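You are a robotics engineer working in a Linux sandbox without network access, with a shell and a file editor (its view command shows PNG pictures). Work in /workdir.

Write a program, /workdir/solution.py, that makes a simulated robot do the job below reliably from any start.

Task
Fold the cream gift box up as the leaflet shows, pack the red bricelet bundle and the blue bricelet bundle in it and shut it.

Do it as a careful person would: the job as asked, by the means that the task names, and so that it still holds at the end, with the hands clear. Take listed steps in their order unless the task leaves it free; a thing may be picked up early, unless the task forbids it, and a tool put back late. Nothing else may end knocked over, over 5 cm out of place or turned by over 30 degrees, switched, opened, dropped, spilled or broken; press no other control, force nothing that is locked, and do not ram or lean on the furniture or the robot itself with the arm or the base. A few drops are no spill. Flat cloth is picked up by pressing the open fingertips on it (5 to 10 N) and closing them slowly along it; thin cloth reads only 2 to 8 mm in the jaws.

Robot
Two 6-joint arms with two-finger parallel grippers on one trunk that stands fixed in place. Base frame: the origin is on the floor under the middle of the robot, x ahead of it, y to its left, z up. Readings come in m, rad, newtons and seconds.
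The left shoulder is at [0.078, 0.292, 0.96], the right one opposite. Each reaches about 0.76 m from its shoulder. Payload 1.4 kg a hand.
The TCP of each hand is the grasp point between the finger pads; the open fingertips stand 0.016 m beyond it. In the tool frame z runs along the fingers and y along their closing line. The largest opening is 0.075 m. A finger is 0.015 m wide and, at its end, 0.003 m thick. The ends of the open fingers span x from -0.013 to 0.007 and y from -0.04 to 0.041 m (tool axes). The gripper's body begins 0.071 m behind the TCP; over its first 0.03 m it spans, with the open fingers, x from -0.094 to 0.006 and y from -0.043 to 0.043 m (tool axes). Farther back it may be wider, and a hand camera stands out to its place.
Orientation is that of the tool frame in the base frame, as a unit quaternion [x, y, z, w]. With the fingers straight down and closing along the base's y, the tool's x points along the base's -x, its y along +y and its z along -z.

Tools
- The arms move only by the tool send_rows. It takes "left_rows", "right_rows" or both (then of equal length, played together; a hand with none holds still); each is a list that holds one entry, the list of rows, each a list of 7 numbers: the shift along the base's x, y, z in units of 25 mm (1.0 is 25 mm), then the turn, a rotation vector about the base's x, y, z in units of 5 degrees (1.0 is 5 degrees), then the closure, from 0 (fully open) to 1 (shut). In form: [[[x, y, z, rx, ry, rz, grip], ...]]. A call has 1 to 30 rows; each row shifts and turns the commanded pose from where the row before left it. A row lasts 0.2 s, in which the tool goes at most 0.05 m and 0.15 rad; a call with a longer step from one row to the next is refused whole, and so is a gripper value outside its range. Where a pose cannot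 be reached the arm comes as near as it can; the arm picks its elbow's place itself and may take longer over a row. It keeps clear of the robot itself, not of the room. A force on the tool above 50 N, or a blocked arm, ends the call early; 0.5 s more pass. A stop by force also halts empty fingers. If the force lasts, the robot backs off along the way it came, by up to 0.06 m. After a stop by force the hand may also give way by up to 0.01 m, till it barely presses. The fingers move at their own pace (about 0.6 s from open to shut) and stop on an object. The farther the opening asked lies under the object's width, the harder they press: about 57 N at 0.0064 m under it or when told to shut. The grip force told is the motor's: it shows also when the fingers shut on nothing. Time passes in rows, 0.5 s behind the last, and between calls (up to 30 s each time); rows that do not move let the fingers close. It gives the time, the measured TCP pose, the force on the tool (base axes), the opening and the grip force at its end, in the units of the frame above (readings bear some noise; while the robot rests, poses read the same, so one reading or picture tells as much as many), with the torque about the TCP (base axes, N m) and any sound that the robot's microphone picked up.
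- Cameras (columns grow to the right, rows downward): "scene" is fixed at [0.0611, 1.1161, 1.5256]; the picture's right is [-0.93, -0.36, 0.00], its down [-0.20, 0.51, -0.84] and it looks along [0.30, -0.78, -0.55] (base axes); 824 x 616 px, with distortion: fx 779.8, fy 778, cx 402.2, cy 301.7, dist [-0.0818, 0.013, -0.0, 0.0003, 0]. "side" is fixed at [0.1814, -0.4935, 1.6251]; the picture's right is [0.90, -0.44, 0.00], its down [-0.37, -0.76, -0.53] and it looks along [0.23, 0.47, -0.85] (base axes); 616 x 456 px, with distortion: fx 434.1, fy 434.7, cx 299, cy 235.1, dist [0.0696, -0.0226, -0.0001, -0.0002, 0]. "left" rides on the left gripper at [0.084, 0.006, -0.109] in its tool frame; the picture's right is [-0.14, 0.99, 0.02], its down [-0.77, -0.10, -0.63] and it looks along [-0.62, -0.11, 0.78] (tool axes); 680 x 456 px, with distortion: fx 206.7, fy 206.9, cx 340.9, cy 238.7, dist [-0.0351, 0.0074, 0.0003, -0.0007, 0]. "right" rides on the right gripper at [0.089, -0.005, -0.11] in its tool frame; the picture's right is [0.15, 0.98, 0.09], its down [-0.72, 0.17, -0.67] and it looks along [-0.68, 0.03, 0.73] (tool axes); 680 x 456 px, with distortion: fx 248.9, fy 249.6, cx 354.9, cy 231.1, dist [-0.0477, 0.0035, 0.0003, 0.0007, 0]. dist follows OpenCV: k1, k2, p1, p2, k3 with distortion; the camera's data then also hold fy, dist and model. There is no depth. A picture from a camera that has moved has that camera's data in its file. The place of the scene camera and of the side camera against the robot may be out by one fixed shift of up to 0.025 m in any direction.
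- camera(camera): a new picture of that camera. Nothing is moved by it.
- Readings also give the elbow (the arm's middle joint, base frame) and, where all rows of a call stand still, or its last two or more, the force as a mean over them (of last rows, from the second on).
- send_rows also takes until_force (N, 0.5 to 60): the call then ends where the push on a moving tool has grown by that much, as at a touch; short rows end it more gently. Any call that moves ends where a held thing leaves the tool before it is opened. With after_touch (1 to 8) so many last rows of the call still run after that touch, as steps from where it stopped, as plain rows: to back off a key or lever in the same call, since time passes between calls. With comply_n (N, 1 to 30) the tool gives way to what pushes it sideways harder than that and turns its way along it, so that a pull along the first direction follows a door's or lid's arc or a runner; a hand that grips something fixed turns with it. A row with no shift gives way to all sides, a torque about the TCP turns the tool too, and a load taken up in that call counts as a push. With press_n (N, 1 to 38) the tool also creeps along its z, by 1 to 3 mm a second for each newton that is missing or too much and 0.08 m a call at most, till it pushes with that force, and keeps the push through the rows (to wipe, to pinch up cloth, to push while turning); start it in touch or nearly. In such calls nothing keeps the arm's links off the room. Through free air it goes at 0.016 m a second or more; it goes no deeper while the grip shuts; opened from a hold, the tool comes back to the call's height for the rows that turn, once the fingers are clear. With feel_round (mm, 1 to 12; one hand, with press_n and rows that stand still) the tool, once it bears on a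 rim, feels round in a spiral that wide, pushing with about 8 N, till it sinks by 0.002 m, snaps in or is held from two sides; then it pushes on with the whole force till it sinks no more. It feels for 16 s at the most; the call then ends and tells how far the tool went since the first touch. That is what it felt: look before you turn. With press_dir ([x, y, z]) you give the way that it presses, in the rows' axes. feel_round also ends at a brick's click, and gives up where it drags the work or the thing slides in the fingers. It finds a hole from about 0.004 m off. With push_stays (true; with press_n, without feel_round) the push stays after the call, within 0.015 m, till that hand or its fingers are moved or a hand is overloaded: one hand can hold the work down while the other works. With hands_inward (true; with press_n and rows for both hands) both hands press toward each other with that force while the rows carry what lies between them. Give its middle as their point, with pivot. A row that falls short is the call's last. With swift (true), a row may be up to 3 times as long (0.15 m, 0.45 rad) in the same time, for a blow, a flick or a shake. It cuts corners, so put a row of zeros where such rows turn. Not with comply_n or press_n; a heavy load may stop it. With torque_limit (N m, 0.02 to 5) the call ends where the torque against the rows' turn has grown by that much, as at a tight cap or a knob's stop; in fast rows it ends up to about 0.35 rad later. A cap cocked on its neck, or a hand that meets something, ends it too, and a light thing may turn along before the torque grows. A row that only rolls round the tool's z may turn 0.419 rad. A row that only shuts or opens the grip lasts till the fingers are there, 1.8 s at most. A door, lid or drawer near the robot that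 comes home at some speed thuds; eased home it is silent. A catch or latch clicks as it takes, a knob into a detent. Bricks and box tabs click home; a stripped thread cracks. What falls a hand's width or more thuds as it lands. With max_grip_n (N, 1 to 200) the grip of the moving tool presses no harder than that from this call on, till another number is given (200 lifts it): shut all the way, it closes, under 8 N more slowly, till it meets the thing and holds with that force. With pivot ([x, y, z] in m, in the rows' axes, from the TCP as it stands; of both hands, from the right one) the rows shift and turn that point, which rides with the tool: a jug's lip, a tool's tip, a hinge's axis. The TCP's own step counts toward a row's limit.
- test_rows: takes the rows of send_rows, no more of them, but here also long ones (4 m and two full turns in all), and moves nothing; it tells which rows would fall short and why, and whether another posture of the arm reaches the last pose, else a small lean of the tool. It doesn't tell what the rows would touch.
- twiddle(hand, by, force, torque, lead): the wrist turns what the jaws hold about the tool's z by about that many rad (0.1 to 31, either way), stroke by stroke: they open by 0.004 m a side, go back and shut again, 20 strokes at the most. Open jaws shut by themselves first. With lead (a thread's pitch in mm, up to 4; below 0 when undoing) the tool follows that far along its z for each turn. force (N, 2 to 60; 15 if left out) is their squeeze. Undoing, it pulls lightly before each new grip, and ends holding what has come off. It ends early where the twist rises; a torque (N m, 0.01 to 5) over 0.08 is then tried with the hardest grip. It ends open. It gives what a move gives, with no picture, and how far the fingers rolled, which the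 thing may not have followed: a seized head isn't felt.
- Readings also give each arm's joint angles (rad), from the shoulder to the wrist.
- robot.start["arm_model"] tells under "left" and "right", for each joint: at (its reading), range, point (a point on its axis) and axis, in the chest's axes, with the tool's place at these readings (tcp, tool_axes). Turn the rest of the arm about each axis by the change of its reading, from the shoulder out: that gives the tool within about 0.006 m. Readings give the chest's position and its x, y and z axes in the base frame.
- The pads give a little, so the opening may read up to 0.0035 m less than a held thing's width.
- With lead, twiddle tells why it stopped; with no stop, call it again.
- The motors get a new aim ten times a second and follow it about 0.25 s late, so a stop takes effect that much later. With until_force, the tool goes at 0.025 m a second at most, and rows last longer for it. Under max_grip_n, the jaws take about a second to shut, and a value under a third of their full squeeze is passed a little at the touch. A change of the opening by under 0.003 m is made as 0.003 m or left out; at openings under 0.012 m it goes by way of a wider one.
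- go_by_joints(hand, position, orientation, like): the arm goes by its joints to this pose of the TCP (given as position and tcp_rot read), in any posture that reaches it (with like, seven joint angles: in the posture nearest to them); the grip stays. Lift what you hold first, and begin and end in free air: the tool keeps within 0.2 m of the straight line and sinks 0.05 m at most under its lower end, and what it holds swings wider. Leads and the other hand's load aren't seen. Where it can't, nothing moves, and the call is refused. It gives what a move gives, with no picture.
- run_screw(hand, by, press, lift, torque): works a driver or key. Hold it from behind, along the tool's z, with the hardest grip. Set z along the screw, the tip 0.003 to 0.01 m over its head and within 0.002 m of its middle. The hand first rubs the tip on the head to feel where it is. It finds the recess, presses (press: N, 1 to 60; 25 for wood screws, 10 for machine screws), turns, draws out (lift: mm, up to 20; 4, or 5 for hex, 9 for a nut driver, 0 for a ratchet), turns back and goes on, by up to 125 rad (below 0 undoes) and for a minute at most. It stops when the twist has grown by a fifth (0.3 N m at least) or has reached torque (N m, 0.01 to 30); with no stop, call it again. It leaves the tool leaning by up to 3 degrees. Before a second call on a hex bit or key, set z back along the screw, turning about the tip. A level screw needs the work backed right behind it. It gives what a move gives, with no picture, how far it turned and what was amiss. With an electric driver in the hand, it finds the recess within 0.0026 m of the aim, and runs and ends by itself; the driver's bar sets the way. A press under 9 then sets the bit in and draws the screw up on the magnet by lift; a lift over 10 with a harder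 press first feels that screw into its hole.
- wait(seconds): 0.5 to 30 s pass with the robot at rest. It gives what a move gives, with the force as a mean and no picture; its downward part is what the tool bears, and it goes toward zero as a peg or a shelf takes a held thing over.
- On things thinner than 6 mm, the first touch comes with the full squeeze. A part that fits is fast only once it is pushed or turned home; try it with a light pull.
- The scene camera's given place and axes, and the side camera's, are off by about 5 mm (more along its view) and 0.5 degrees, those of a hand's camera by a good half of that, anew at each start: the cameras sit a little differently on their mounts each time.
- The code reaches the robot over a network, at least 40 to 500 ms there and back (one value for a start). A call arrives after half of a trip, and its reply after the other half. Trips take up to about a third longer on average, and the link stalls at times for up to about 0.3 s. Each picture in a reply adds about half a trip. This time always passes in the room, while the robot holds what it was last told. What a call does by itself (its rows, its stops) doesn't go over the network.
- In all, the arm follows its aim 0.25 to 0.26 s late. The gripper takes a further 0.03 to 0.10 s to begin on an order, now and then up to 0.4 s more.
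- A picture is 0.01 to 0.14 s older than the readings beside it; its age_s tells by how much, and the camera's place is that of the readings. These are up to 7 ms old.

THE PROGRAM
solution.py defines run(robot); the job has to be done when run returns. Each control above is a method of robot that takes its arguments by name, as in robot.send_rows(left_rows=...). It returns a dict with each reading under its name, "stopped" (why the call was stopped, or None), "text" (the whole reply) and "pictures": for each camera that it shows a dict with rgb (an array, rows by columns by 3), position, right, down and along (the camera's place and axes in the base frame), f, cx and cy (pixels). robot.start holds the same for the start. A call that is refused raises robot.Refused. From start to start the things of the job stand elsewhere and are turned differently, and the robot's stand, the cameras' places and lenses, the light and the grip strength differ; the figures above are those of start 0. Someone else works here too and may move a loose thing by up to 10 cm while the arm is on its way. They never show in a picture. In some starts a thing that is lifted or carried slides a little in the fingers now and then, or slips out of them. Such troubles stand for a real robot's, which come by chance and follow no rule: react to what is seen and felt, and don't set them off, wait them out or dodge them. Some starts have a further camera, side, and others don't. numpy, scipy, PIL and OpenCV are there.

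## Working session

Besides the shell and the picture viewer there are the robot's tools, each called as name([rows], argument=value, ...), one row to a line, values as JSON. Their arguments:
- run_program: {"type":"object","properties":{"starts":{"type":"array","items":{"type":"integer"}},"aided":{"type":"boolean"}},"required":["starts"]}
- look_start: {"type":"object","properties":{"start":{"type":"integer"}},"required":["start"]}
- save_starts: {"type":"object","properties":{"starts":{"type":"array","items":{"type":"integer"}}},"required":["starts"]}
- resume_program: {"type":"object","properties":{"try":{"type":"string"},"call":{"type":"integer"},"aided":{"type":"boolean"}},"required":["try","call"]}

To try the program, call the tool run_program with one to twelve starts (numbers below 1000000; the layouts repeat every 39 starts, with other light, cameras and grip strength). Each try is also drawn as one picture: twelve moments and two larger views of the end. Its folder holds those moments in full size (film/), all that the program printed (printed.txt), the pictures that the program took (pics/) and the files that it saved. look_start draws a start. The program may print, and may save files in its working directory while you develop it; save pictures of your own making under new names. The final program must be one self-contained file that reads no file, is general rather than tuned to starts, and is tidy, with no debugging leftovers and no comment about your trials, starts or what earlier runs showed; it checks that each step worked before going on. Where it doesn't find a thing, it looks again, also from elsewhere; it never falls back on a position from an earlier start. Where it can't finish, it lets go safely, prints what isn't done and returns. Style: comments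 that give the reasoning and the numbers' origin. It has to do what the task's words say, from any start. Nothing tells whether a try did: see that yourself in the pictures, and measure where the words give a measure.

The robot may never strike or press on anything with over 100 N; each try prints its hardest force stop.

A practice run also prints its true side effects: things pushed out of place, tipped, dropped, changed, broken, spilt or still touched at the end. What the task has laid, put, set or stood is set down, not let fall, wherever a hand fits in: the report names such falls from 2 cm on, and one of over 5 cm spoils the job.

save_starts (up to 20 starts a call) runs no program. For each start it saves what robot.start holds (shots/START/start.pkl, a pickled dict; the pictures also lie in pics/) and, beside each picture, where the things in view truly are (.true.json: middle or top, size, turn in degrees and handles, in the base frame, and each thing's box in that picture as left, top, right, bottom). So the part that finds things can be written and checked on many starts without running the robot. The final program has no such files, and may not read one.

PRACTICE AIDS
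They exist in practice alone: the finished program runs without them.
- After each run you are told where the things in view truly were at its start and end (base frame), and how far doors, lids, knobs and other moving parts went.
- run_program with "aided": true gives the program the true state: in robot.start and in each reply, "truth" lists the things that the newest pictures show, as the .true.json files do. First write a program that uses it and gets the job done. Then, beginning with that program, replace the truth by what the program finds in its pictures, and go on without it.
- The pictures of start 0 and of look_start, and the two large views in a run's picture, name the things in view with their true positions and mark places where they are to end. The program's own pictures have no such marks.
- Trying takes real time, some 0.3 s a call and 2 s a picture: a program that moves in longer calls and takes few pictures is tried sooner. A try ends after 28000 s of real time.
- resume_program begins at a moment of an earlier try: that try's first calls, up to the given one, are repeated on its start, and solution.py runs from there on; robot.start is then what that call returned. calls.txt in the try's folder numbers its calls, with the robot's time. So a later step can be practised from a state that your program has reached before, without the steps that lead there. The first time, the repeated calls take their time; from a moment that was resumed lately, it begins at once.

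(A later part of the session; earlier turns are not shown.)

View /workdir/tmp/m.png

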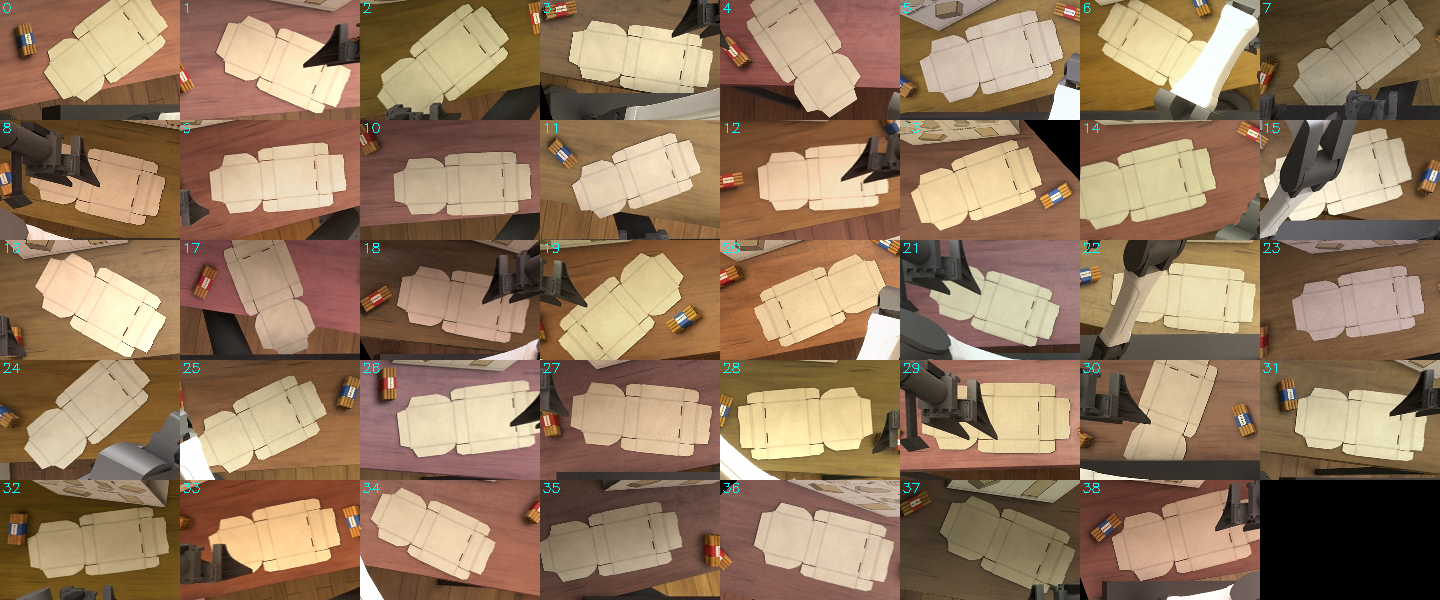

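```bash
cd /workdir && ls . dev tmp && cat dev/motion.py
```

```text
.:
dev
mk.sh
pics
runs
shots
solution.py
start0
tmp

dev:
cal.py
e1.py
e10.py
e11.py
e12.py
e13.py
e14.py
e2.py
e3.py
e4.py
e5.py
e6.py
e7.py
e8.py
e9.py
ik.py
motion.py
ops.py

tmp:
a.png
av10.png
av33.png
av9.png
b.png
col.npy
col.py
err.py
err2.py
fit0.py
fr.py
lg.py
lg2.py
lib.py
lv.py
m.png
mont.py
ov.py
pnp10.pkl
pnp33.pkl
pnp9.pkl
stiff.py
import numpy as np, cv2
from scipy.spatial.transform import Rotation as Rot
TIP=0.016
Z=np.array([0,0,1.])
def rotv(v): return Rot.from_rotvec(np.asarray(v,float)).as_matrix()
def rz(deg): return rotv(Z*np.radians(deg))
def logr(R): return Rot.from_matrix(R).as_rotvec()
def hdir(deg): return np.array([np.cos(np.radians(deg)),np.sin(np.radians(deg)),0])
def tool(cam,lean_dir=0,lean=0):
    """fingers down, camera towards heading cam; body leans towards lean_dir by lean degrees"""
    x=hdir(cam); R=np.column_stack([x,np.cross(-Z,x),-Z])
    return rotv(np.cross(Z,hdir(lean_dir))*np.radians(lean))@R
def wrench(f): f=np.atleast_1d(np.asarray(f,float)); return np.r_[f,np.zeros(6-len(f))]
def gap(w): return float(np.clip(1-w/.075,0,1))
def ints(v): return ','.join(str(int(round(x))) for x in v)
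class Hand:
    def __init__(s,rig,name):
        s.rig=rig; s.name=name; s.off=np.array([0,0,TIP]); s.F=np.zeros(6); s.slip=np.zeros(6); s.q=None; s.grip=0. if rig.last[name+'_gripper_width']>.05 else 1.
        s.cal=np.array(CAL[int(round(rig.last['truth'][0]['size'][0]*1000)),name]); s.sync()
    def err(s,p,R):
        q=ik(s.name,p,R); P,A=chain(s.name,q); return np.cross(A,p-P).T@s.cal[:6]+s.cal[6:9],A.T@s.cal[:6]+s.cal[9:]
    def toraw(s,p,R):
        q,S=p,R
        for i in range(2):
            d,w=s.err(q,S); q,S=p-d,rotv(-w)@R
        return q,S
    def rawread(s):
        r=s.rig.last; return np.array(r[s.name+'_position']),Rot.from_quat(r[s.name+'_tcp_rot']).as_matrix()
    def read(s):
        p,R=s.rawread(); d,w=s.err(p,R); return p+d,rotv(w)@R
    def sync(s): s.F=np.zeros(6); s.p,s.R=s.read(); s.raw=s.rawread()
    def tip(s):
        p,R=s.read(); return p+R@s.off
    def ctip(s): return s.p+s.R@s.off
    def force(s): return np.array(s.rig.last[s.name+'_wrist_force'])
    def plan(s,way,v):
        out=[]; t,R,g,F=s.ctip(),s.R,s.grip,s.F
        for w in way:
            w=list(w)+[None]*4
            t1=t if w[0] is None else np.asarray(w[0],float); R1=R if w[1] is None else w[1]; g1=g if w[2] is None else w[2]; F1=F if w[3] is None else wrench(w[3])
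            rv=logr(R1@R.T)
            n=w[4] or int(max(1,np.ceil(np.linalg.norm(t1-t)/(v*.2)-1e-6),np.ceil(np.linalg.norm(rv)/min(.11,v*2)),np.ceil(np.linalg.norm(F1-F)/2)))
            n=int(max(n,np.ceil(np.linalg.norm(rv)/.13+np.linalg.norm(F1-F)/8),np.ceil(np.linalg.norm(t1-t)/.04)))
            for i in range(1,n+1):
                Ri=rotv(rv*i/n)@R; out.append((t+(t1-t)*i/n-Ri@s.off,Ri,g+(g1-g)*i/n,F+(F1-F)*i/n))
            t,R,g,F=t1,R1,g1,F1
        return out
    def command(s,p,R,F):
        p,R=s.toraw(p,R); q=ik(s.name,p,R)
        for i in range(40):
            e=max(q[3]-1.49,.5-q[2])
            if e<=.002: break
            S=rotv(-chain(s.name,q)[1][1]*min(e*.4,.03))@R; p,R=p+(R-S)@s.off,S; q=ik(s.name,p,R)
        if s.q is not None: s.slip=np.clip(s.slip+(q-s.q)/.006,-1,1)
        s.q=q; dq=BAND*s.slip+BIAS+jac(s.name,q,p+R@s.off).T@F/KP
        m=np.minimum(q+dq-LIMITS[:,0],LIMITS[:,1]-q-dq); m[2]=min(q[2],q[2]+dq[2])-.26
        if m.min()<0: raise SystemExit(print('LIMIT',s.name,m.argmin()+1,p.round(3)))
        p0,R0=fk(s.name,q); p1,R1=fk(s.name,q+dq)
        return p+p1-p0,R1@R0.T@R
BAND=np.array([5,14,12,7,7,6])/1000; BIAS=np.array([-1,0,-7,6,0,-3])/1000; KP=np.array([80,80,80,10,10,10.])
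class Rig:
    def __init__(s,robot):
        s.robot=robot; s.n=0; s.last=robot.start; s.L=Hand(s,'left'); s.R=Hand(s,'right')
    def go(s,ways,v=.1,**kw):
        plans={h:h.plan(w,v) for h,w in ways.items()}
        n=max(map(len,plans.values()))
        for p in plans.values(): p+= [p[-1]]*(n-len(p))
        for i in range(0,n,30):
            a={}
            for h,p in plans.items():
                rows=[]
                for (q,R,g,F) in p[i:i+30]:
                    h.F=F; raw=h.command(q,R,F); rows.append([*((raw[0]-h.raw[0])/.025),*(np.degrees(logr(raw[1]@h.raw[1].T))/5),g]); h.p,h.R,h.grip,h.raw=q,R,g,raw; LOG.append(('cmd',h.name,ik(h.name,*raw)))
                a[h.name+'_rows']=[np.array(rows).tolist()]
            s.last=s.robot.send_rows(**a,**kw); s.n+=1
            LOG.append(('state',s.last['time'],[{k:v for k,v in vars(h).items() if k!='rig'} for h in (s.L,s.R)]))
            LOG.append(('read',{k:v for k,v in s.last.items() if k!='pictures'}))
            if 'short' in s.last['text']: raise SystemExit(print('   !!',[l[:6]+l[60:] for l in s.last['text'].split('\n') if 'short' in l]))
            ex=[l for l in s.last['text'].split('\n') if 'sound' in l or 'click' in l or 'heard' in l]
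            if ex: print('   SOUND',ex)
            if s.last['stopped']:
                if 'until_force' not in kw: print('   STOP',s.last['stopped'])
                for h in plans:
                    if 'until_force' in kw:
                        z=h.read()[0][2]; h.p=np.array([*h.p[:2],z]); h.raw=h.toraw(h.p,h.R)
                    else: h.sync()
                return False
        return True
class Truth:
    def __init__(s,rig):
        s.rig=rig; s.T={}; s.seen={}; s.up()
        b=s.T['box']; s.W,s.D=b['size'][:2]; s.z0=b['foot_top_z'][0]
        k=[k for k in('left side','right side','front wall','back wall') if k in s.T]
        s.H=np.mean([2*np.linalg.norm(np.subtract(s.T[q]['centre'],s.T[q]['pivot'])) for q in k])
    def up(s,r=None):
        s.fresh=set(); s.B=[]
        for t in (r or s.rig.last)['truth']:
            if 'bundle' in t['name']: s.B.append(t); continue
            k=t['name'].replace('cream gift box','').strip() or 'box'; s.T[k]=t; s.fresh.add(k)
        b=s.T['box']; s.yaw=b['yaw']; s.o=np.array([*b['centre'][:2],getattr(s,'z0',b['foot_top_z'][0])])
    def P(s,x,y,z): return s.o+rz(s.yaw)@np.array([x,y,z])
    def loc(s,p): return rz(-s.yaw)@(p-s.o)
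    def tool(s,cam,ld=0,l=0): return rz(s.yaw)@tool(cam,ld,l)
    def show(s,tag,*hands):
        o,y=s.o,s.yaw; s.up(); b=s.T['box']; 
        ab=lambda k:''.join(w[0] for w in k.split()).upper()
        print(f"#{s.rig.n}",tag,'|',*[round(v*1000) for v in b['centre'][:2]],round(b['yaw']),b['tilt'],'|',' '.join(f"{ab(k)}={t['now']:.0f}" for k,t in sorted(s.T.items()) if k in s.fresh and abs(t.get("now",0)-s.seen.get(k,0))>1.5),'|',*[f"{h.name[0]} {ints(s.loc(h.tip())*1000)} F{ints(rz(-s.yaw)@h.force())} w{s.rig.last[h.name+'_gripper_width']*1000:.0f}/{s.rig.last[h.name+'_finger_force']:.0f}" for h in hands])
        s.o,s.yaw=o,y; s.seen.update({k:t.get("now",0) for k,t in s.T.items() if abs(t.get("now",0)-s.seen.get(k,0))>1.5})
def snap(rig,tag,*cams):
    for c in cams:
        rig.n+=1; r=rig.robot.camera(camera=c); cv2.imwrite(f'{tag}_{c}.png',r['pictures'][c]['rgb'][...,::-1])

def settle(rig,h,target,tol=.0015,n=4):
    for i in range(n):
        e=target-h.tip()
        if np.linalg.norm(e)<tol: break
        rig.go({h:[(h.ctip()+.8*e,),(None,)]})
def press(rig,h,z,d=.012):
    t=h.ctip().copy(); t[2]+=z-h.tip()[2]-d; rig.go({h:[(t,)]},v=.03); return h.tip()[2]
LOG=[]
def run(robot):
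    import pickle
    try: main(robot)
    except SystemExit: pass
    finally: pickle.dump(LOG,open('log.pkl','wb'))
def resumed(rig,dz=.07):
    """after resume_program: lift both hands, then make the commanded pose known"""
    rig.go({h:[(h.ctip()+Z*dz,)] for h in (rig.L,rig.R)})
    for h in (rig.L,rig.R): h.sync()

def restore(rig,run,n):
    import pickle
    rig.n=n
    st=[e for e in pickle.load(open(f'/workdir/runs/{run}/log.pkl','rb')) if e[0]=='state' and e[1]<=rig.last['time']+.01][-1]
    for h,d in zip((rig.L,rig.R),st[2]): vars(h).update(d)
def track(rig,h,way,Fmax=16,gain=.8,tol=.004,tries=4):
    F=h.F[:3].copy()
    for w in way:
        t,R=(list(w)+[None])[:2]
        for i in range(tries):
            rig.go({h:[(t,R,None,F)]}); e=t-h.tip(); J=jac(h.name,h.q,t)[:3]
            F=F+gain*np.linalg.solve(J/KP@J.T,e); F*=min(1,Fmax/np.linalg.norm(F))
            if np.linalg.norm(e)<tol: break
    return e
```

```bash
cd /workdir && cat dev/ik.py dev/cal.py dev/ops.py
```

```text
LIMITS=np.array([[-2.58,3.01],[-1.535,2.059],[.035,3.05],[-1.535,1.535],[.035,3.106],[-2.059,2.059]])
def ik(name,tcp,R):
    sg=1 if name=='right' else -1
    w=tcp-.166*R[:,2]-.044*R[:,0]-np.array([.06,-.3*sg,.96])
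    a=np.arctan2(w[1],w[0]); rad=np.array([np.cos(a),np.sin(a),0]); lat=np.cross(Z,rad)
    z=R[:,2]; phi=np.arctan2(z@rad,z[2])%(2*np.pi); b=np.arcsin(z@lat)
    r=np.hypot(w[0],w[1])-.02-.074*np.sin(phi); h=w[2]-.074*np.cos(phi)
    l1,l2=.264,.2522; c=(r*r+h*h-l1*l1-l2*l2)/(2*l1*l2)
    c=np.clip(c,-1,1)
    e=np.arccos(c); q2=np.arctan2(r,h)-np.arctan2(l2*np.sin(e),l1+l2*c); q3=e+.240
    x0=rad*np.cos(phi)-Z*np.sin(phi)
    roll=np.arctan2(np.cross(x0,R[:,0])@z,x0@R[:,0])
    return np.array([a*sg,q2,q3,phi-q2-q3,np.pi/2-b*sg,roll*sg])
def margin(name,tip,R):
    q=ik(name,tip-TIP*R[:,2],R)
    if q is None: return -1.,0
    m=np.minimum(q-LIMITS[:,0],LIMITS[:,1]-q); m[2]=min(m[2],q[2]-.45); return m.min(),int(m.argmin())+1
def chain(name,q):
    sg=1 if name=='right' else -1
    a=q[0]*sg; rad=np.array([np.cos(a),np.sin(a),0]); lat=np.cross(Z,rad); u=lambda t:rad*np.sin(t)+Z*np.cos(t)
    p1=np.array([.06,-.3*sg,.96]); p2=p1+.02*rad; p3=p2+.264*u(q[1]); p4=p3+.2522*u(q[1]+q[2]-.24); phi=q[1]+q[2]+q[3]; p5=p4+.074*u(phi)
    b=(np.pi/2-q[4])*sg; z=u(phi)*np.cos(b)+lat*np.sin(b); x0=u(phi+np.pi/2)
    return np.array([p1,p2,p3,p4,p5,p5]),np.array([Z,lat,lat,lat,x0,z])
def jac(name,q,p):
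    sg=1 if name=='right' else -1
    P,A=chain(name,q); A=A*np.array([sg,1,1,1,sg,sg])[:,None]; return np.r_[np.cross(A,p-P).T,A.T]
def fk(name,q):
    P,A=chain(name,q); z=A[5]; x=rotv(z*q[5]*(1 if name=='right' else -1))@A[4]
    return P[5]+.166*z+.044*x,np.column_stack([x,np.cross(z,x),z])
CAL={(151, 'left'): [0.01901, 0.01552, 0.00587, -0.09835, 0.01982, -0.00721, -0.02208, -0.00258, 0.00342, -0.0027, -0.01557, -0.01446], (151, 'right'): [0.00063, 0.02268, 0.0108, 0.01774, -0.00639, -0.03478, 0.01215, 0.0012, 0.00461, 0.00068, -0.01128, -0.00418], (159, 'left'): [-0.00599, -0.00483, 0.012, 0.04868, -0.01647, -0.01155, 0.01449, -0.00064, -0.00231, -0.00186, -0.00687, 0.00643], (159, 'right'): [-0.01431, -0.00456, 0.01809, -0.00871, -0.04946, 0.02276, 0.00051, -0.00259, -0.00412, -0.00378, -0.01129, 0.00142], (148, 'left'): [0.00883, 0.00458, -0.00608, 0.00239, 0.0242, 0.00267, -0.00048, -0.0003, -0.00458, -0.00108, -0.0074, -0.00248], (148, 'right'): [0.00217, -0.00557, 0.02039, -0.0179, -0.0093, -0.03585, 0.00097, 0.00062, -0.0019, -0.00126, -0.00998, -0.00466]}
def sn(a): return np.sin(np.radians(a))
def cs(a): return np.cos(np.radians(a))
def leaned(cam,*leans):
    """leans: (direction vector, degrees)"""
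    v=sum((np.asarray(d)*a for d,a in leans),np.zeros(3)); return rotv(np.cross(Z,v)*np.pi/180)@tool(cam)
def head(v): return np.degrees(np.arctan2(v[1],v[0]))
class Ops:
    def __init__(s,robot):
        s.rig=rig=Rig(robot); s.L,s.R=rig.L,rig.R; s.T=Truth(rig); s.go=rig.go
    def axes(s): return rz(s.T.yaw)[:,0],rz(s.T.yaw)[:,1]
    def side(s,h): return s.axes()[1]*(1 if h is s.L else -1)
    def over(s,h,p,R,g,zc=.08):
        t=h.ctip(); z=s.T.z0+zc
        return [([*t[:2],max(z,min(t[2],z+.05))],None,None,0),([*p[:2],z],R,g),(p,)]
    def lift(s,*hs,zc=.08):
        s.go({h:[(h.tip(),None,None,0,7),([*h.tip()[:2],s.T.z0+zc],)] for h in hs})
    def holdR(s,h): sd=s.side(h); ex=s.axes()[0]; return leaned(head(-ex+sd*.1),(sd,38),(-ex,8))
    def hold(s,h,p,N=14,R=None):
        h.off=np.array([0,0,TIP])
        s.go({h:s.over(h,p+Z*.015,s.holdR(h) if R is None else R,1)},v=.15)
        s.go({h:[(p-Z*.002,),(None,None,None,-N*Z)]},v=.03)
    def park(s,h):
        s.go({h:s.over(h,np.array([.36,.4*(1 if h is s.L else -1),s.T.z0+.12]),tool(180,180,10),1,.12)},v=.2)
    def drag(s,o,yaw):
        T,L,R=s.T,s.L,s.R; T.up(); pts={R:np.array([0,-.02,-.002]),L:np.array([0,.22,-.002])}
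        for h in pts: s.hold(h,T.P(*pts[h]),5)
        s.go({h:[(np.r_[o,T.z0]+rz(yaw)@pts[h],None,None,None,15)] for h in pts}); s.lift(L,R); T.show('drag'); T.up()
    def scoop(s,h,g,hinge,out,H,sd,sl,a1=52,P=13,Ft=4,N=26,w=.04):
        T=s.T; rad=lambda a:out*cs(a)+Z*sn(a)
        Rt=leaned(head(sd),(sd,sl)); Rt=rotv(np.cross(Z,out)*np.radians(8))@Rt
        h.off=np.array([0,np.sign(Rt[:,1]@out)*w/2,TIP]); p=hinge+out*(H+.008)
        s.go({h:s.over(h,p+Z*.005,Rt,gap(w),.07)},v=.15); N0=g.F.copy()
        s.go({h:[(p,None,None,-Z*4,4),(p-out*.008,None,None,-out*7-Z*4,6),(None,None,None,-out*P-Z*3,4)],g:[(None,None,None,-N*Z,8),(None,None,None,-N*Z+out*max(P-7,0),4)]},v=.02); 
        c=h.tip(); c=c-out*H
        s.go({h:[(c+H*rad(a),None,None,-(P-max(0,a-25)*.08)*rad(a)+rad(a+90)*Ft*min(1.,a/15),1) for a in range(2,a1+2,3)]}); T.show(f'  up {np.linalg.norm(h.tip()-c)/H:.2f}',h)
        d=.3*H; low=lambda a:c+H*rad(a)-d*rad(82)
        s.go({h:[(h.tip(),None,None,0),(h.tip()+out*.006+Z*.004,),(c+(H+.012)*rad(30),),(c+(H+.01)*out+Z*.003,)],g:[(None,None,None,-N*Z,7)]})
        s.go({h:[(low(20),None,None,-out*5+Z,5)]+[(low(a),None,None,-5*cs(a)*rad(a)+Ft*rad(a+90),1) for a in range(22,83,5)]})
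        return c,d
    def wall(s,h,g,hinge,out,H,a1,sd=None,sl=24,Ft=4,press=0):
        T=s.T; N0=g.F.copy(); rad=lambda a:out*cs(a)+Z*sn(a); c,d=s.scoop(h,g,hinge,out,H,s.side(h) if sd is None else sd,sl)
        s.go({h:[(c+(H-d-.003)*rad(a),None,None,Ft*rad(a+90),1) for a in range(85,a1+1,5)]+[(c+(H-d-.003)*rad(min(180,a1+18)),None,None,(Ft+press)*rad(min(270,a1+108))),(None,None,None,None,12)]}); T.show(f'  sweep {a1}',h)
        s.go({h:[(h.tip(),None,None,0),(c+rad(125)*(H-d),),(c+rad(95)*(H-d),),(c+rad(75)*(H-d),),(c+rad(80)*(H+.015),)],g:[(None,None,None,N0,5)]},v=.05); T.show('  rel')
    def centre(s,h,y=0): h.off=np.array([0,y,TIP])
    def ear(s,h,sx,sy,a1=152,aw=90,r=.032):
        T=s.T; T.up(); ex,ey=s.axes(); h.off=np.array([0,0,TIP])
        u=sx*ex*cs(aw)+Z*sn(aw); n=-sx*ex*sn(aw)+Z*cs(aw); c=T.P(sx*T.W/2,sy*(T.D/2-.003),.0015)+u*(T.H-.024)
        rad=lambda a:sy*ey*cs(a)+n*sn(a)
        Rt=lambda a:np.column_stack([sx*rad(a),np.cross(-u,sx*rad(a)),-u])
        s.go({h:s.over(h,c+r*rad(-20)+u*.04,Rt(0),gap(.07))},v=.15)
        s.go({h:[(c+r*rad(-20),),(c+r*rad(0),Rt(0),1,None,5)]},v=.06)
        s.go({h:[(c+r*rad(a),Rt(a),None,np.r_[0,0,0,np.cross(rad(0),rad(90))*.07],1) for a in np.linspace(0,a1,23)]+[(None,None,None,None,10)]}); T.show(f'  twist',h)
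        s.go({h:[(c+r*rad(a),Rt(a),None,0,1) for a in np.linspace(a1,88,11)]+[(None,None,gap(.02),None,3),(c+r*rad(88)+u*.045,)]}); T.show(f'  rel')
    def front(s):
        T,h,g=s.T,s.R,s.L; T.up(); ex,ey=s.axes(); H=T.H; out=-ey; rad=lambda a:out*cs(a)+Z*sn(a); c=T.P(-.008,-T.D/2,.0015); Ln=2*H+.005; w=.04
        Rt=lambda l:rotv(np.cross(Z,out)*np.radians(l))@leaned(head(-ex),(-ex,5))
        s.centre(g); s.centre(h,np.sign(Rt(0)[:,1]@out)*w/2); p=T.P(-T.W/2,.01,H-.02); Rg=leaned(head(ey),(ey,15)); e=c+out*Ln
        s.go({g:s.over(g,p+Z*.04,Rg,gap(.045)),h:s.over(h,e+out*.025+Z*.008,Rt(45),gap(w))},v=.15)
        s.go({g:[(p,),(None,None,1,None,4),(p+Z*.02,rotv(-ex*.05)@Rg,None,None,4)]},v=.06); T.show('tilt',g)
        s.go({h:[(e-out*.016+Z*.006,)]},v=.05); T.show('under',h)
        s.go({g:[(p+Z*.008,),(None,None,gap(.03),None,4),(p+Z*.055,)]},v=.06); T.show('let',h)
        s.hold(g,T.P(0,.03,0),22,leaned(head(ey),(ey,35))); T.show('held',h); r=Ln-.02
        s.go({h:[(c+r*rad(a),Rt(np.interp(a,[30,88],[45,5])),None,3*rad(a+90),1) for a in range(8,89,4)]}); T.show('up',h)
        c=c+Z*H; r=.034
        for a0 in(90,130,170): s.go({h:[(c+r*rad(a),None,None,6*rad(a+90)+2*ey,1) for a in range(a0+5,a0+41,5)]}); T.show('roll',h)
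        s.go({h:[(None,None,None,None,8),(h.tip(),None,None,0)]+[(c+r*rad(a)+out*.02*(200-a)/100,) for a in range(200,80,-20)]+[(c+Z*.02+out*.055,)]}); T.show('rel',h)
    def roll(s):
        T,h,g=s.T,s.R,s.L; T.up(); ex,ey=s.axes(); H=T.H; out=-ey; rad=lambda a:out*cs(a)+Z*sn(a); c=T.P(-.008,-T.D/2,.0015)
        Rt=lambda l:rotv(np.cross(Z,out)*np.radians(l))@leaned(head(-ex),(-ex,8))
        def jaws(p,l,w,F=None): return (p+rad(180-l)*w/2,Rt(l),gap(w),F,1)
        s.centre(h); r=H-.012
        j=jaws(c+(H+.01)*rad(10),48,.07); s.go({h:s.over(h,j[0],j[1],j[2],.11)},v=.15); T.show('at',h)
        s.go({h:[jaws(c+r*rad(a),48,.07,min(3,a/25)*rad(a+90)) for a in range(12,85,6)]}); T.show('up',h)
        s.go({h:[jaws(c+r*rad(88),l,w,3*ey) for l,w in zip(np.linspace(48,30,5),np.linspace(.07,.048,5))]}); T.show('over',h)
        s.go({h:[jaws(c+r*rad(88),l,w,3*ey-3*Z) for l,w in zip(np.linspace(30,0,8),np.linspace(.048,.042,8))]}); T.show('over',h); snap(s.rig,'b','right')
        for z,w in((H-.022,.036),(H-.03,.026),(H-.034,.014)):
            s.go({h:[jaws(c+z*Z-.003*ey,0,w,2*ey-10*Z)[:4]+(4,)]}); T.show('tuck',h)
        s.go({h:[(c+(H-.034)*Z+.0034*ey,None,1,-4*Z,2),(None,),(None,),(None,)]}); T.show('pinch',h)
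        s.go({h:[(None,None,gap(.04),0,4),(h.ctip()+Z*.06,)]}); T.show('rel',h)
```

```bash
cd /workdir && cat dev/e13.py dev/e14.py
```

```text
class O2(Ops):
    def crank(s,h,c,out,r,a1,Ft=3,Fmax=14,Rf=None,step=15):
        rad=lambda a:out*cs(a)+Z*sn(a); ang=lambda:np.degrees(np.arctan2((h.tip()-c)@Z,(h.tip()-c)@out)); a=ang(); log=[]
        for i in range(25):
            s.go({h:[(c+r*rad(a+step),Rf and Rf(a+step),None,Ft*rad(a+100),3)]}); b=ang(); log.append(f'{b:.0f}/{np.hypot((h.tip()-c)@Z,(h.tip()-c)@out)*1000:.0f}/{Ft}')
            if b>=a1: break
            if b-a<step*.4: Ft=min(Ft+1.5,Fmax)
            a=b
        print(*log)
    def wall(s,h,g,hinge,out,H,sd=None,sl=24,press=9,P=13,Ft=4,N=26,w=.04,a1=52,scoop=True):
        T=s.T; rad=lambda a:out*cs(a)+Z*sn(a); sd=s.side(h) if sd is None else sd; N0=g.F.copy()
        Rt=leaned(head(sd),(sd,sl)); Rt=rotv(np.cross(Z,out)*np.radians(8))@Rt
        h.off=np.array([0,np.sign(Rt[:,1]@out)*w/2,TIP]); p=hinge+out*(H+.016)
        for k in range(3):
            s.go({h:s.over(h,p+Z*.012,Rt,gap(w),.07)},v=.15)
            s.go({h:[(p-Z*.003,None,None,-Z*7,6),(None,)]}); z=h.tip()[2]; p[2]=z
            if not scoop: c=p-out*(H+.016); break
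            s.go({h:[(p,None,None,-Z*4,2),(p-out*.016,None,None,-out*7-Z*4,8),(None,None,None,-out*P-Z*3,4)],g:[(None,None,None,-N*Z,8),(None,None,None,-N*Z+out*max(P-7,0),4)]},v=.02)
            c=h.tip(); c=c-out*H
            s.go({h:[(c+H*rad(a),None,None,-(P-max(0,a-25)*.08)*rad(a)+rad(a+90)*Ft*min(1.,a/15),1) for a in range(2,a1+2,3)]}); q=np.linalg.norm(h.tip()-c)/H; T.show(f'  up {q:.2f}',h)
            if q<1.15: break
            s.go({h:[(h.tip(),None,None,0)],g:[(None,None,None,N0)]})
        d=.3*H; low=lambda a:c+H*rad(a)-d*rad(82); r=H-d
        if scoop: s.go({h:[(h.tip(),None,None,0),(h.tip()+out*.006+Z*.004,),(c+(H+.012)*rad(30),),(c+(H+.01)*out+Z*.003,)],g:[(None,None,None,-N*Z,7)]})
        s.go({h:[(low(20),None,None,-out*5+Z,5)]+[(low(a),None,None,-5*cs(a)*rad(a)+Ft*rad(a+90),1) for a in range(22,83,5)]}); T.show('  roll',h)
        s.crank(h,c,out,r,135 if press else 95,step=15 if press else 8)
        s.go({h:[(c+r*rad(165),None,None,press*rad(255),6)]*(press>0)+[(None,None,None,None,12)]}); T.show(f'  press',h)
        s.go({h:[(h.tip(),None,None,0),(c+rad(125)*r,),(c+rad(95)*r,),(c+rad(75)*r,),(c+rad(80)*(H+.015),)],g:[(None,None,None,N0,5)]},v=.05); T.show('  rel')
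    def under(s,y):
        T,h,g=s.T,s.L,s.R; T.up(); ex,ey=s.axes(); W,D,H=T.W,T.D,T.H
        out=ey; Rt=lambda l:rotv(np.cross(Z,out)*np.radians(l))@leaned(head(-ex),(-ex,5)); s.centre(g); s.centre(h,np.sign(Rt(0)[:,1]@out)*.0375)
        p=T.P(-.008,-D/2+.0034,H-.03); Rg=leaned(head(-ex),(-ex,8)); e=T.P(-.008,y,0)
        s.go({g:s.over(g,p+Z*.05,Rg,gap(.045),.1),h:s.over(h,e+out*.018+Z*.008,Rt(45),0)},v=.15)
        s.go({g:[(p,),(None,None,1,None,4)]},v=.06)
        Q=rotv(np.cross(Z,-ey)*np.radians(7)); f=T.P(0,-D/2,0)
        s.go({g:[(f+Q@(p-f),Q@Rg,None,None,4)]},v=.06); dy=ey*((g.tip()-f-Q@(p-f))@ey); T.show('tilt',g)
        s.go({h:[(e+dy-out*.018+Z*.006,None,None,-out)]},v=.05); T.show('under',h)
        s.go({g:[(p+dy,Rg,None,-10*Z,6)]},v=.06); T.show('back',g)
        return T.P(-.008,D/2,0)+ey*((g.tip()-p)@ey),Rt
    def back(s):
        T,h,g=s.T,s.L,s.R; ex,ey=s.axes(); W,D,H=T.W,T.D,T.H; out=ey; rad=lambda a:out*cs(a)+Z*sn(a); r=H+D-.01
        c,Rt=s.under(D/2+r+H-.009); t=h.ctip(); s.centre(h); n=rad(135)
        at=lambda a:c+r*rad(a)+(H-.009-.022)*rad(45)
        s.go({h:[(t+(at(12)-t)*k/6+n*.0375*(1-k/6),None,k/6,0,1) for k in range(1,7)]+[(None,),(None,)]}); T.show('pinch',h)
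        for a0,a1 in((14,40),(42,92),(90,4)):
            A=np.linspace(a0,a1,abs(a1-a0)//3)
            s.go({h:[(at(a),None,None,4*rad(a)+np.sign(a1-a0)*rad(a+90),1) for a in A],g:[(None,None,None,-10*Z-3*out*cs(a),1) for a in A]}); T.show('arc',h)
        s.go({h:[(at(1),None,None,-2*Z,2),(None,None,None,None,8),(at(1)+n*.015,None,gap(.03),0,4),(at(1)+n*.015+rad(45)*.05,)]}); s.go({g:[(None,None,gap(.03),0,5)]}); s.lift(h,g); T.show('rel')
    def ear2(s,h,sx,sy,a0,a1=165,r=.04):
        T=s.T; T.up(); ex,ey=s.axes(); h.off=np.array([0,0,TIP]); u=Z; n=-sx*ex; c=T.P(sx*T.W/2,sy*(T.D/2-.003),.0015)+u*(T.H-.021)
        rad=lambda a:sy*ey*cs(a)+n*sn(a)
        Rt=lambda a:np.column_stack([sx*rad(a),np.cross(-u,sx*rad(a)),-u])
        s.go({h:s.over(h,c+r*rad(a0)+u*.04,Rt(a0),gap(.05))},v=.15)
        s.go({h:[(c+r*rad(a0),),(None,None,1,None,5)]},v=.06)
        s.go({h:[(c+r*rad(a),Rt(a),None,np.r_[0,0,0,np.cross(rad(0),rad(90))*.07],1) for a in np.linspace(a0,a1,15)]+[(None,None,None,None,10)]}); T.show(f'  twist',h)
        s.go({h:[(c+r*rad(a),Rt(a),None,0,1) for a in np.linspace(a1,98,11)]+[(None,None,gap(.02),None,3),(c+r*rad(98)+u*.045,)]}); T.show(f'  rel')
    def close(s,c):
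        o=s; L,R,T=o.L,o.R,o.T; W,D,H=T.W,T.D,T.H; ex,ey=o.axes(); h,g=L,R
        out=ey; rad=lambda a:out*cs(a)+Z*sn(a); Rt=lambda l:rotv(np.cross(Z,out)*np.radians(l))@leaned(head(-ex),(-ex,5))
        p=g.tip(); p[2]=T.z0+H; s.go({g:[(None,None,gap(.03),0,7)]}); o.hold(g,p,10,leaned(head(-ex),(-ey,35))); T.show('hold',g)
        r=H+D-.01-.022
        s.go({h:[(c+(r-.02*min(1,a/50))*rad(a),None,None,rad(a+90),1) for a in range(2,92,3)]}); T.show('up',h)
        c=c+Z*H; r=r-.02-H
        s.go({h:[(c+r*rad(a),Rt(np.interp(a,[90,135],[45,55])),None,1.5*rad(a+90),1) for a in range(93,136,3)]}); T.show('lid',h)
        t=h.ctip(); s.centre(h); s.go({h:[(t+rad(125)*.0375*(1-k/6),None,k/6,None,1) for k in range(1,7)]}); T.show('shut',h)
        p=g.tip(); Rg=leaned(head(-ex),(-ey,28)); w=.04; n=rad(28)
        s.go({g:[(p+Z*.008,Rg,None,0,6),(p+Z*.008+ey*.012-n*w/2,None,gap(w),None,5),(p-Z*.006+ey*.012-n*w/2,),(p-Z*.006+ey*.006-n*w/2,None,None,-2*Z,3)]},v=.04); T.show('horn',g)
        for a0,a1 in((138,150),(152,158),(160,166),(168,172)):
            s.go({h:[(c+r*rad(a),Rt(np.interp(a,[135,180],[55,25])),None,3*rad(a+90),1) for a in range(a0,a1+1,2)]}); T.show('lid',h,g)
        snap(o.rig,'b','right','scene')
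        s.go({g:[(g.ctip()+rad(118)*.03,None,None,0,6)]}); T.show('out',h)
        s.go({h:[(c+r*rad(a),Rt(np.interp(a,[135,180],[55,25])),None,3*rad(a+90),1) for a in range(174,183,2)]}); T.show('lid',h)
        for F in (8,16): s.go({h:[(None,None,None,-F*Z),(None,None,None,None,8)]}); T.show('press',h)
        o.lift(L,zc=.15); T.show('end'); snap(o.rig,'a','left','right','scene')
    def prebend(s,c):
        o=s; L,R,T=o.L,o.R,o.T; W,D,H=T.W,T.D,T.H; ex,ey=o.axes(); h,g=L,R
        out=ey; rad=lambda a:out*cs(a)+Z*sn(a)
        p=g.tip(); p[2]=T.z0+H; s.go({g:[(None,None,gap(.03),0,7)]}); o.hold(g,p,10,leaned(head(-ex),(-ey,35)))
        r=H+D-.01-.022
        s.go({h:[(c+(r-.02*min(1,a/50))*rad(a),None,None,rad(a+90),1) for a in range(2,92,3)]})
        c2=c+Z*H; r2=r-.02-H
        s.go({h:[(c2+r2*rad(a),None,None,1.5*rad(a+90),1) for a in range(93,139,3)]+[(None,None,None,None,10)]}); T.show('lid',h)
        s.go({h:[(c2+(r2+.01)*rad(a),None,None,0,1) for a in range(130,45,-6)]}); o.lift(R); o.park(L); T.show('free',h); T.up()
    def turn(s):
        o=s; L,R,T=o.L,o.R,o.T; W,D,H=T.W,T.D,T.H; ex,ey=o.axes(); h,g=L,R
        s.centre(g); q=np.array([-W/2,-.025,H-.022]); p=T.P(*q); Rg=leaned(head(ey))
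        s.go({g:s.over(g,p+Z*.04,Rg,gap(.04),.1)}); s.go({g:[(p,),(None,None,1,None,4)]},v=.06)
        o1=np.array([.42,-.03,T.z0])
        s.go({g:[(T.o+(o1-T.o)*k+rz(T.yaw+(40-T.yaw)*k)@q,rz((40-T.yaw)*k)@Rg,None,None,1) for k in np.linspace(0,1,22)]+[(None,None,gap(.03),None,4)]}); o.lift(R); T.show('turned'); T.up()
    def tuck(s):
        o=s; L,R,T=o.L,o.R,o.T; W,D,H=T.W,T.D,T.H; T.up(); ex,ey=o.axes(); rad=lambda a:ey*cs(a)+Z*sn(a); wx=W/2-.0044; w=.075; dep=.037; S=.112
        side={L:1,R:-1}
        def pose(h,bw,a,lat,lean,back=0):
            out=side[h]*ex; n=rad(a+90); y=out*np.sqrt(1-(dep/w)**2)+n*dep/w; z=-rad(90-lean); z=z-out*(z@y)/(out@y); z/=np.linalg.norm(z); x=np.cross(y,z); k=np.sign(x@rad(-lean))
            return T.P(0,D/2,0)+H*rad(bw)+S*rad(a)+n*(dep-back)+out*(wx+lat),np.column_stack([k*x,k*y,z]),k
        bw,l=T.T['back wall']['now'],T.T['lid']['now']; a0=bw+l
        for h in side: s.centre(h,pose(h,bw,a0,0,45)[2]*w/2)
        o.hold(R,T.P(-.02,-D/2+.003,H),8,leaned(head(-ex),(-ey,25),(-ex,10))); h=L
        s.go({h:[(pose(h,bw,a0,.06,55,.04)[0],pose(h,90,120,.1,55)[1],gap(w)),(pose(h,bw,a0,.032,55,.04)[0],)]}); T.show('behind',L)
        s.go({h:[(pose(h,np.interp(a,[a0,115],[bw,90]),a,.032,45)[0],pose(h,90,120,.1,np.interp(a,[a0,122],[55,35]))[1],None,None,1) for a in np.arange(a0,123,3)]}); T.show('raised',L)
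        o.lift(R); T.show('let go'); T.up(); h=R; bw,a0=88,118; s.centre(h,pose(h,bw,a0,0,45)[2]*w/2)
        s.go({h:[(T.P(-.14,-.05,.14),),(pose(h,bw,a0,.10,35,.03)[0],pose(h,bw,a0,.1,35)[1],gap(w)),(pose(h,bw,a0,.032,35,.03)[0],)]})
        s.go({h:[pose(h,bw+2,a0+4,.032,35)[:2]] for h in side},v=.05); T.show('at',L,R); snap(o.rig,'a','scene')
        for lat,F in((.015,0),(.005,1),(-.005,2),(-.012,3),(-.012,4.5)):
            s.go({h:[(pose(h,bw+2,a0+4,lat,45)[0],None,None,-side[h]*ex*F,4)] for h in side},v=.03); e=(L.tip()-R.tip())@ex/2-wx; T.show(f'squeeze {e*1000:.0f}',L,R)
            if e<-.008: break
        for A in(range(124,135,2),range(136,145,2),range(146,155,2)):
            s.go({h:[pose(h,90,a,lat,np.interp(a,[a0,150],[35,20]))[:2]+(None,None,1) for a in A] for h in side}); T.show('sweep',L,R)
        if T.T['lid']['now']<50: return
        s.go({h:[(pose(h,90,156,.012,25)[0],None,None,0,6)] for h in side}); T.show('open',L,R)
        s.go({h:[pose(h,90,a,.012,25)[:2]+(None,rad(a+90),1) for a in range(158,183,2)]+[(None,None,None,None,10)] for h in side}); T.show('down',L,R)
        s.go({h:[(h.ctip()+Z*.06,None,None,0),(h.ctip()+Z*.1+side[h]*ex*.1,)] for h in side}); T.show('end'); o.rig.last=o.rig.robot.wait(seconds=20); T.show('wait'); snap(o.rig,'c','scene')
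def main(robot):
    s=o=O2(robot); restore(o.rig,'058_start9',183); o.turn(); o.tuck()
def main(robot):
    s=o=Ops(robot); L,R,T=o.L,o.R,o.T; W,D,H=T.W,T.D,T.H; restore(o.rig,'063_start9',179); ex,ey=o.axes(); h,g=L,R
    rad=lambda a:ey*cs(a)+Z*sn(a); Rt=lambda l:rotv(np.cross(Z,ey)*np.radians(l))@leaned(head(-ex),(-ex,8))
    c=T.P(-.008,D/2,H); r=D-.01-.042; Ll=D-.01; w=.06; dep=.025
    s.go({h:[(c+r*rad(a),None,None,1.5*rad(a+90),1) for a in range(138,146,2)]}); T.show('lid',h)
    tip=lambda a,out,up=0:c+(Ll+out)*rad(a)+(dep-up)*rad(a+90)
    s.go({g:[(g.tip(),None,None,0,5),(g.tip()-ey*.04+Z*.02,)]}); s.centre(g,-np.sign(Rt(0)[:,1]@ey)*w/2)
    s.go({g:[(tip(145,.08,.03),),(tip(145,.06,.03),Rt(5),gap(w)),(tip(145,.025,.015),),(tip(148,.025),)]}); T.show('straddle',h,g); snap(o.rig,'a','right')
    b=T.P(-.008,D/2+.005,H-.018)
    s.go({h:[(h.ctip()+rad(45)*.03,None,None,0),(b+ey*.03+Z*.05,Rt(25)),(b+ey*.025,),(b,None,None,-ey*2)]}); T.show('back',h,g)
    for out,F in((.008,1),(-.008,2),(-.008,4),(-.008,6)):
        s.go({g:[(tip(149,out),None,None,-F*rad(149),4)],h:[(None,None,None,-ey*max(2,F*.85),4)]}); T.show('push',h,g)
        if (g.tip()-h.tip()-(tip(149,0)-b))@rad(149)<-.004: break
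    for A in(range(151,162,2),range(163,171,2)):
        s.go({g:[(tip(a,-.008),Rt(154-a),None,-F*rad(a)+rad(a+90),1) for a in A]}); T.show('sweep',h,g)
    s.go({g:[(tip(169,.025),None,None,0,6),(tip(177,.025),Rt(-25)),(tip(181,.025),None,None,-5*Z,4),(None,None,None,None,10)],h:[(None,None,None,-ey*1,6)]},v=.04); T.show('down',h,g)
    s.go({h:[(b+ey*.02,None,None,0),(b+ey*.05+Z*.12,)]}); T.show('L off',g); o.lift(R,zc=.12); T.show('end'); o.rig.last=robot.wait(seconds=20); T.show('wait')
```

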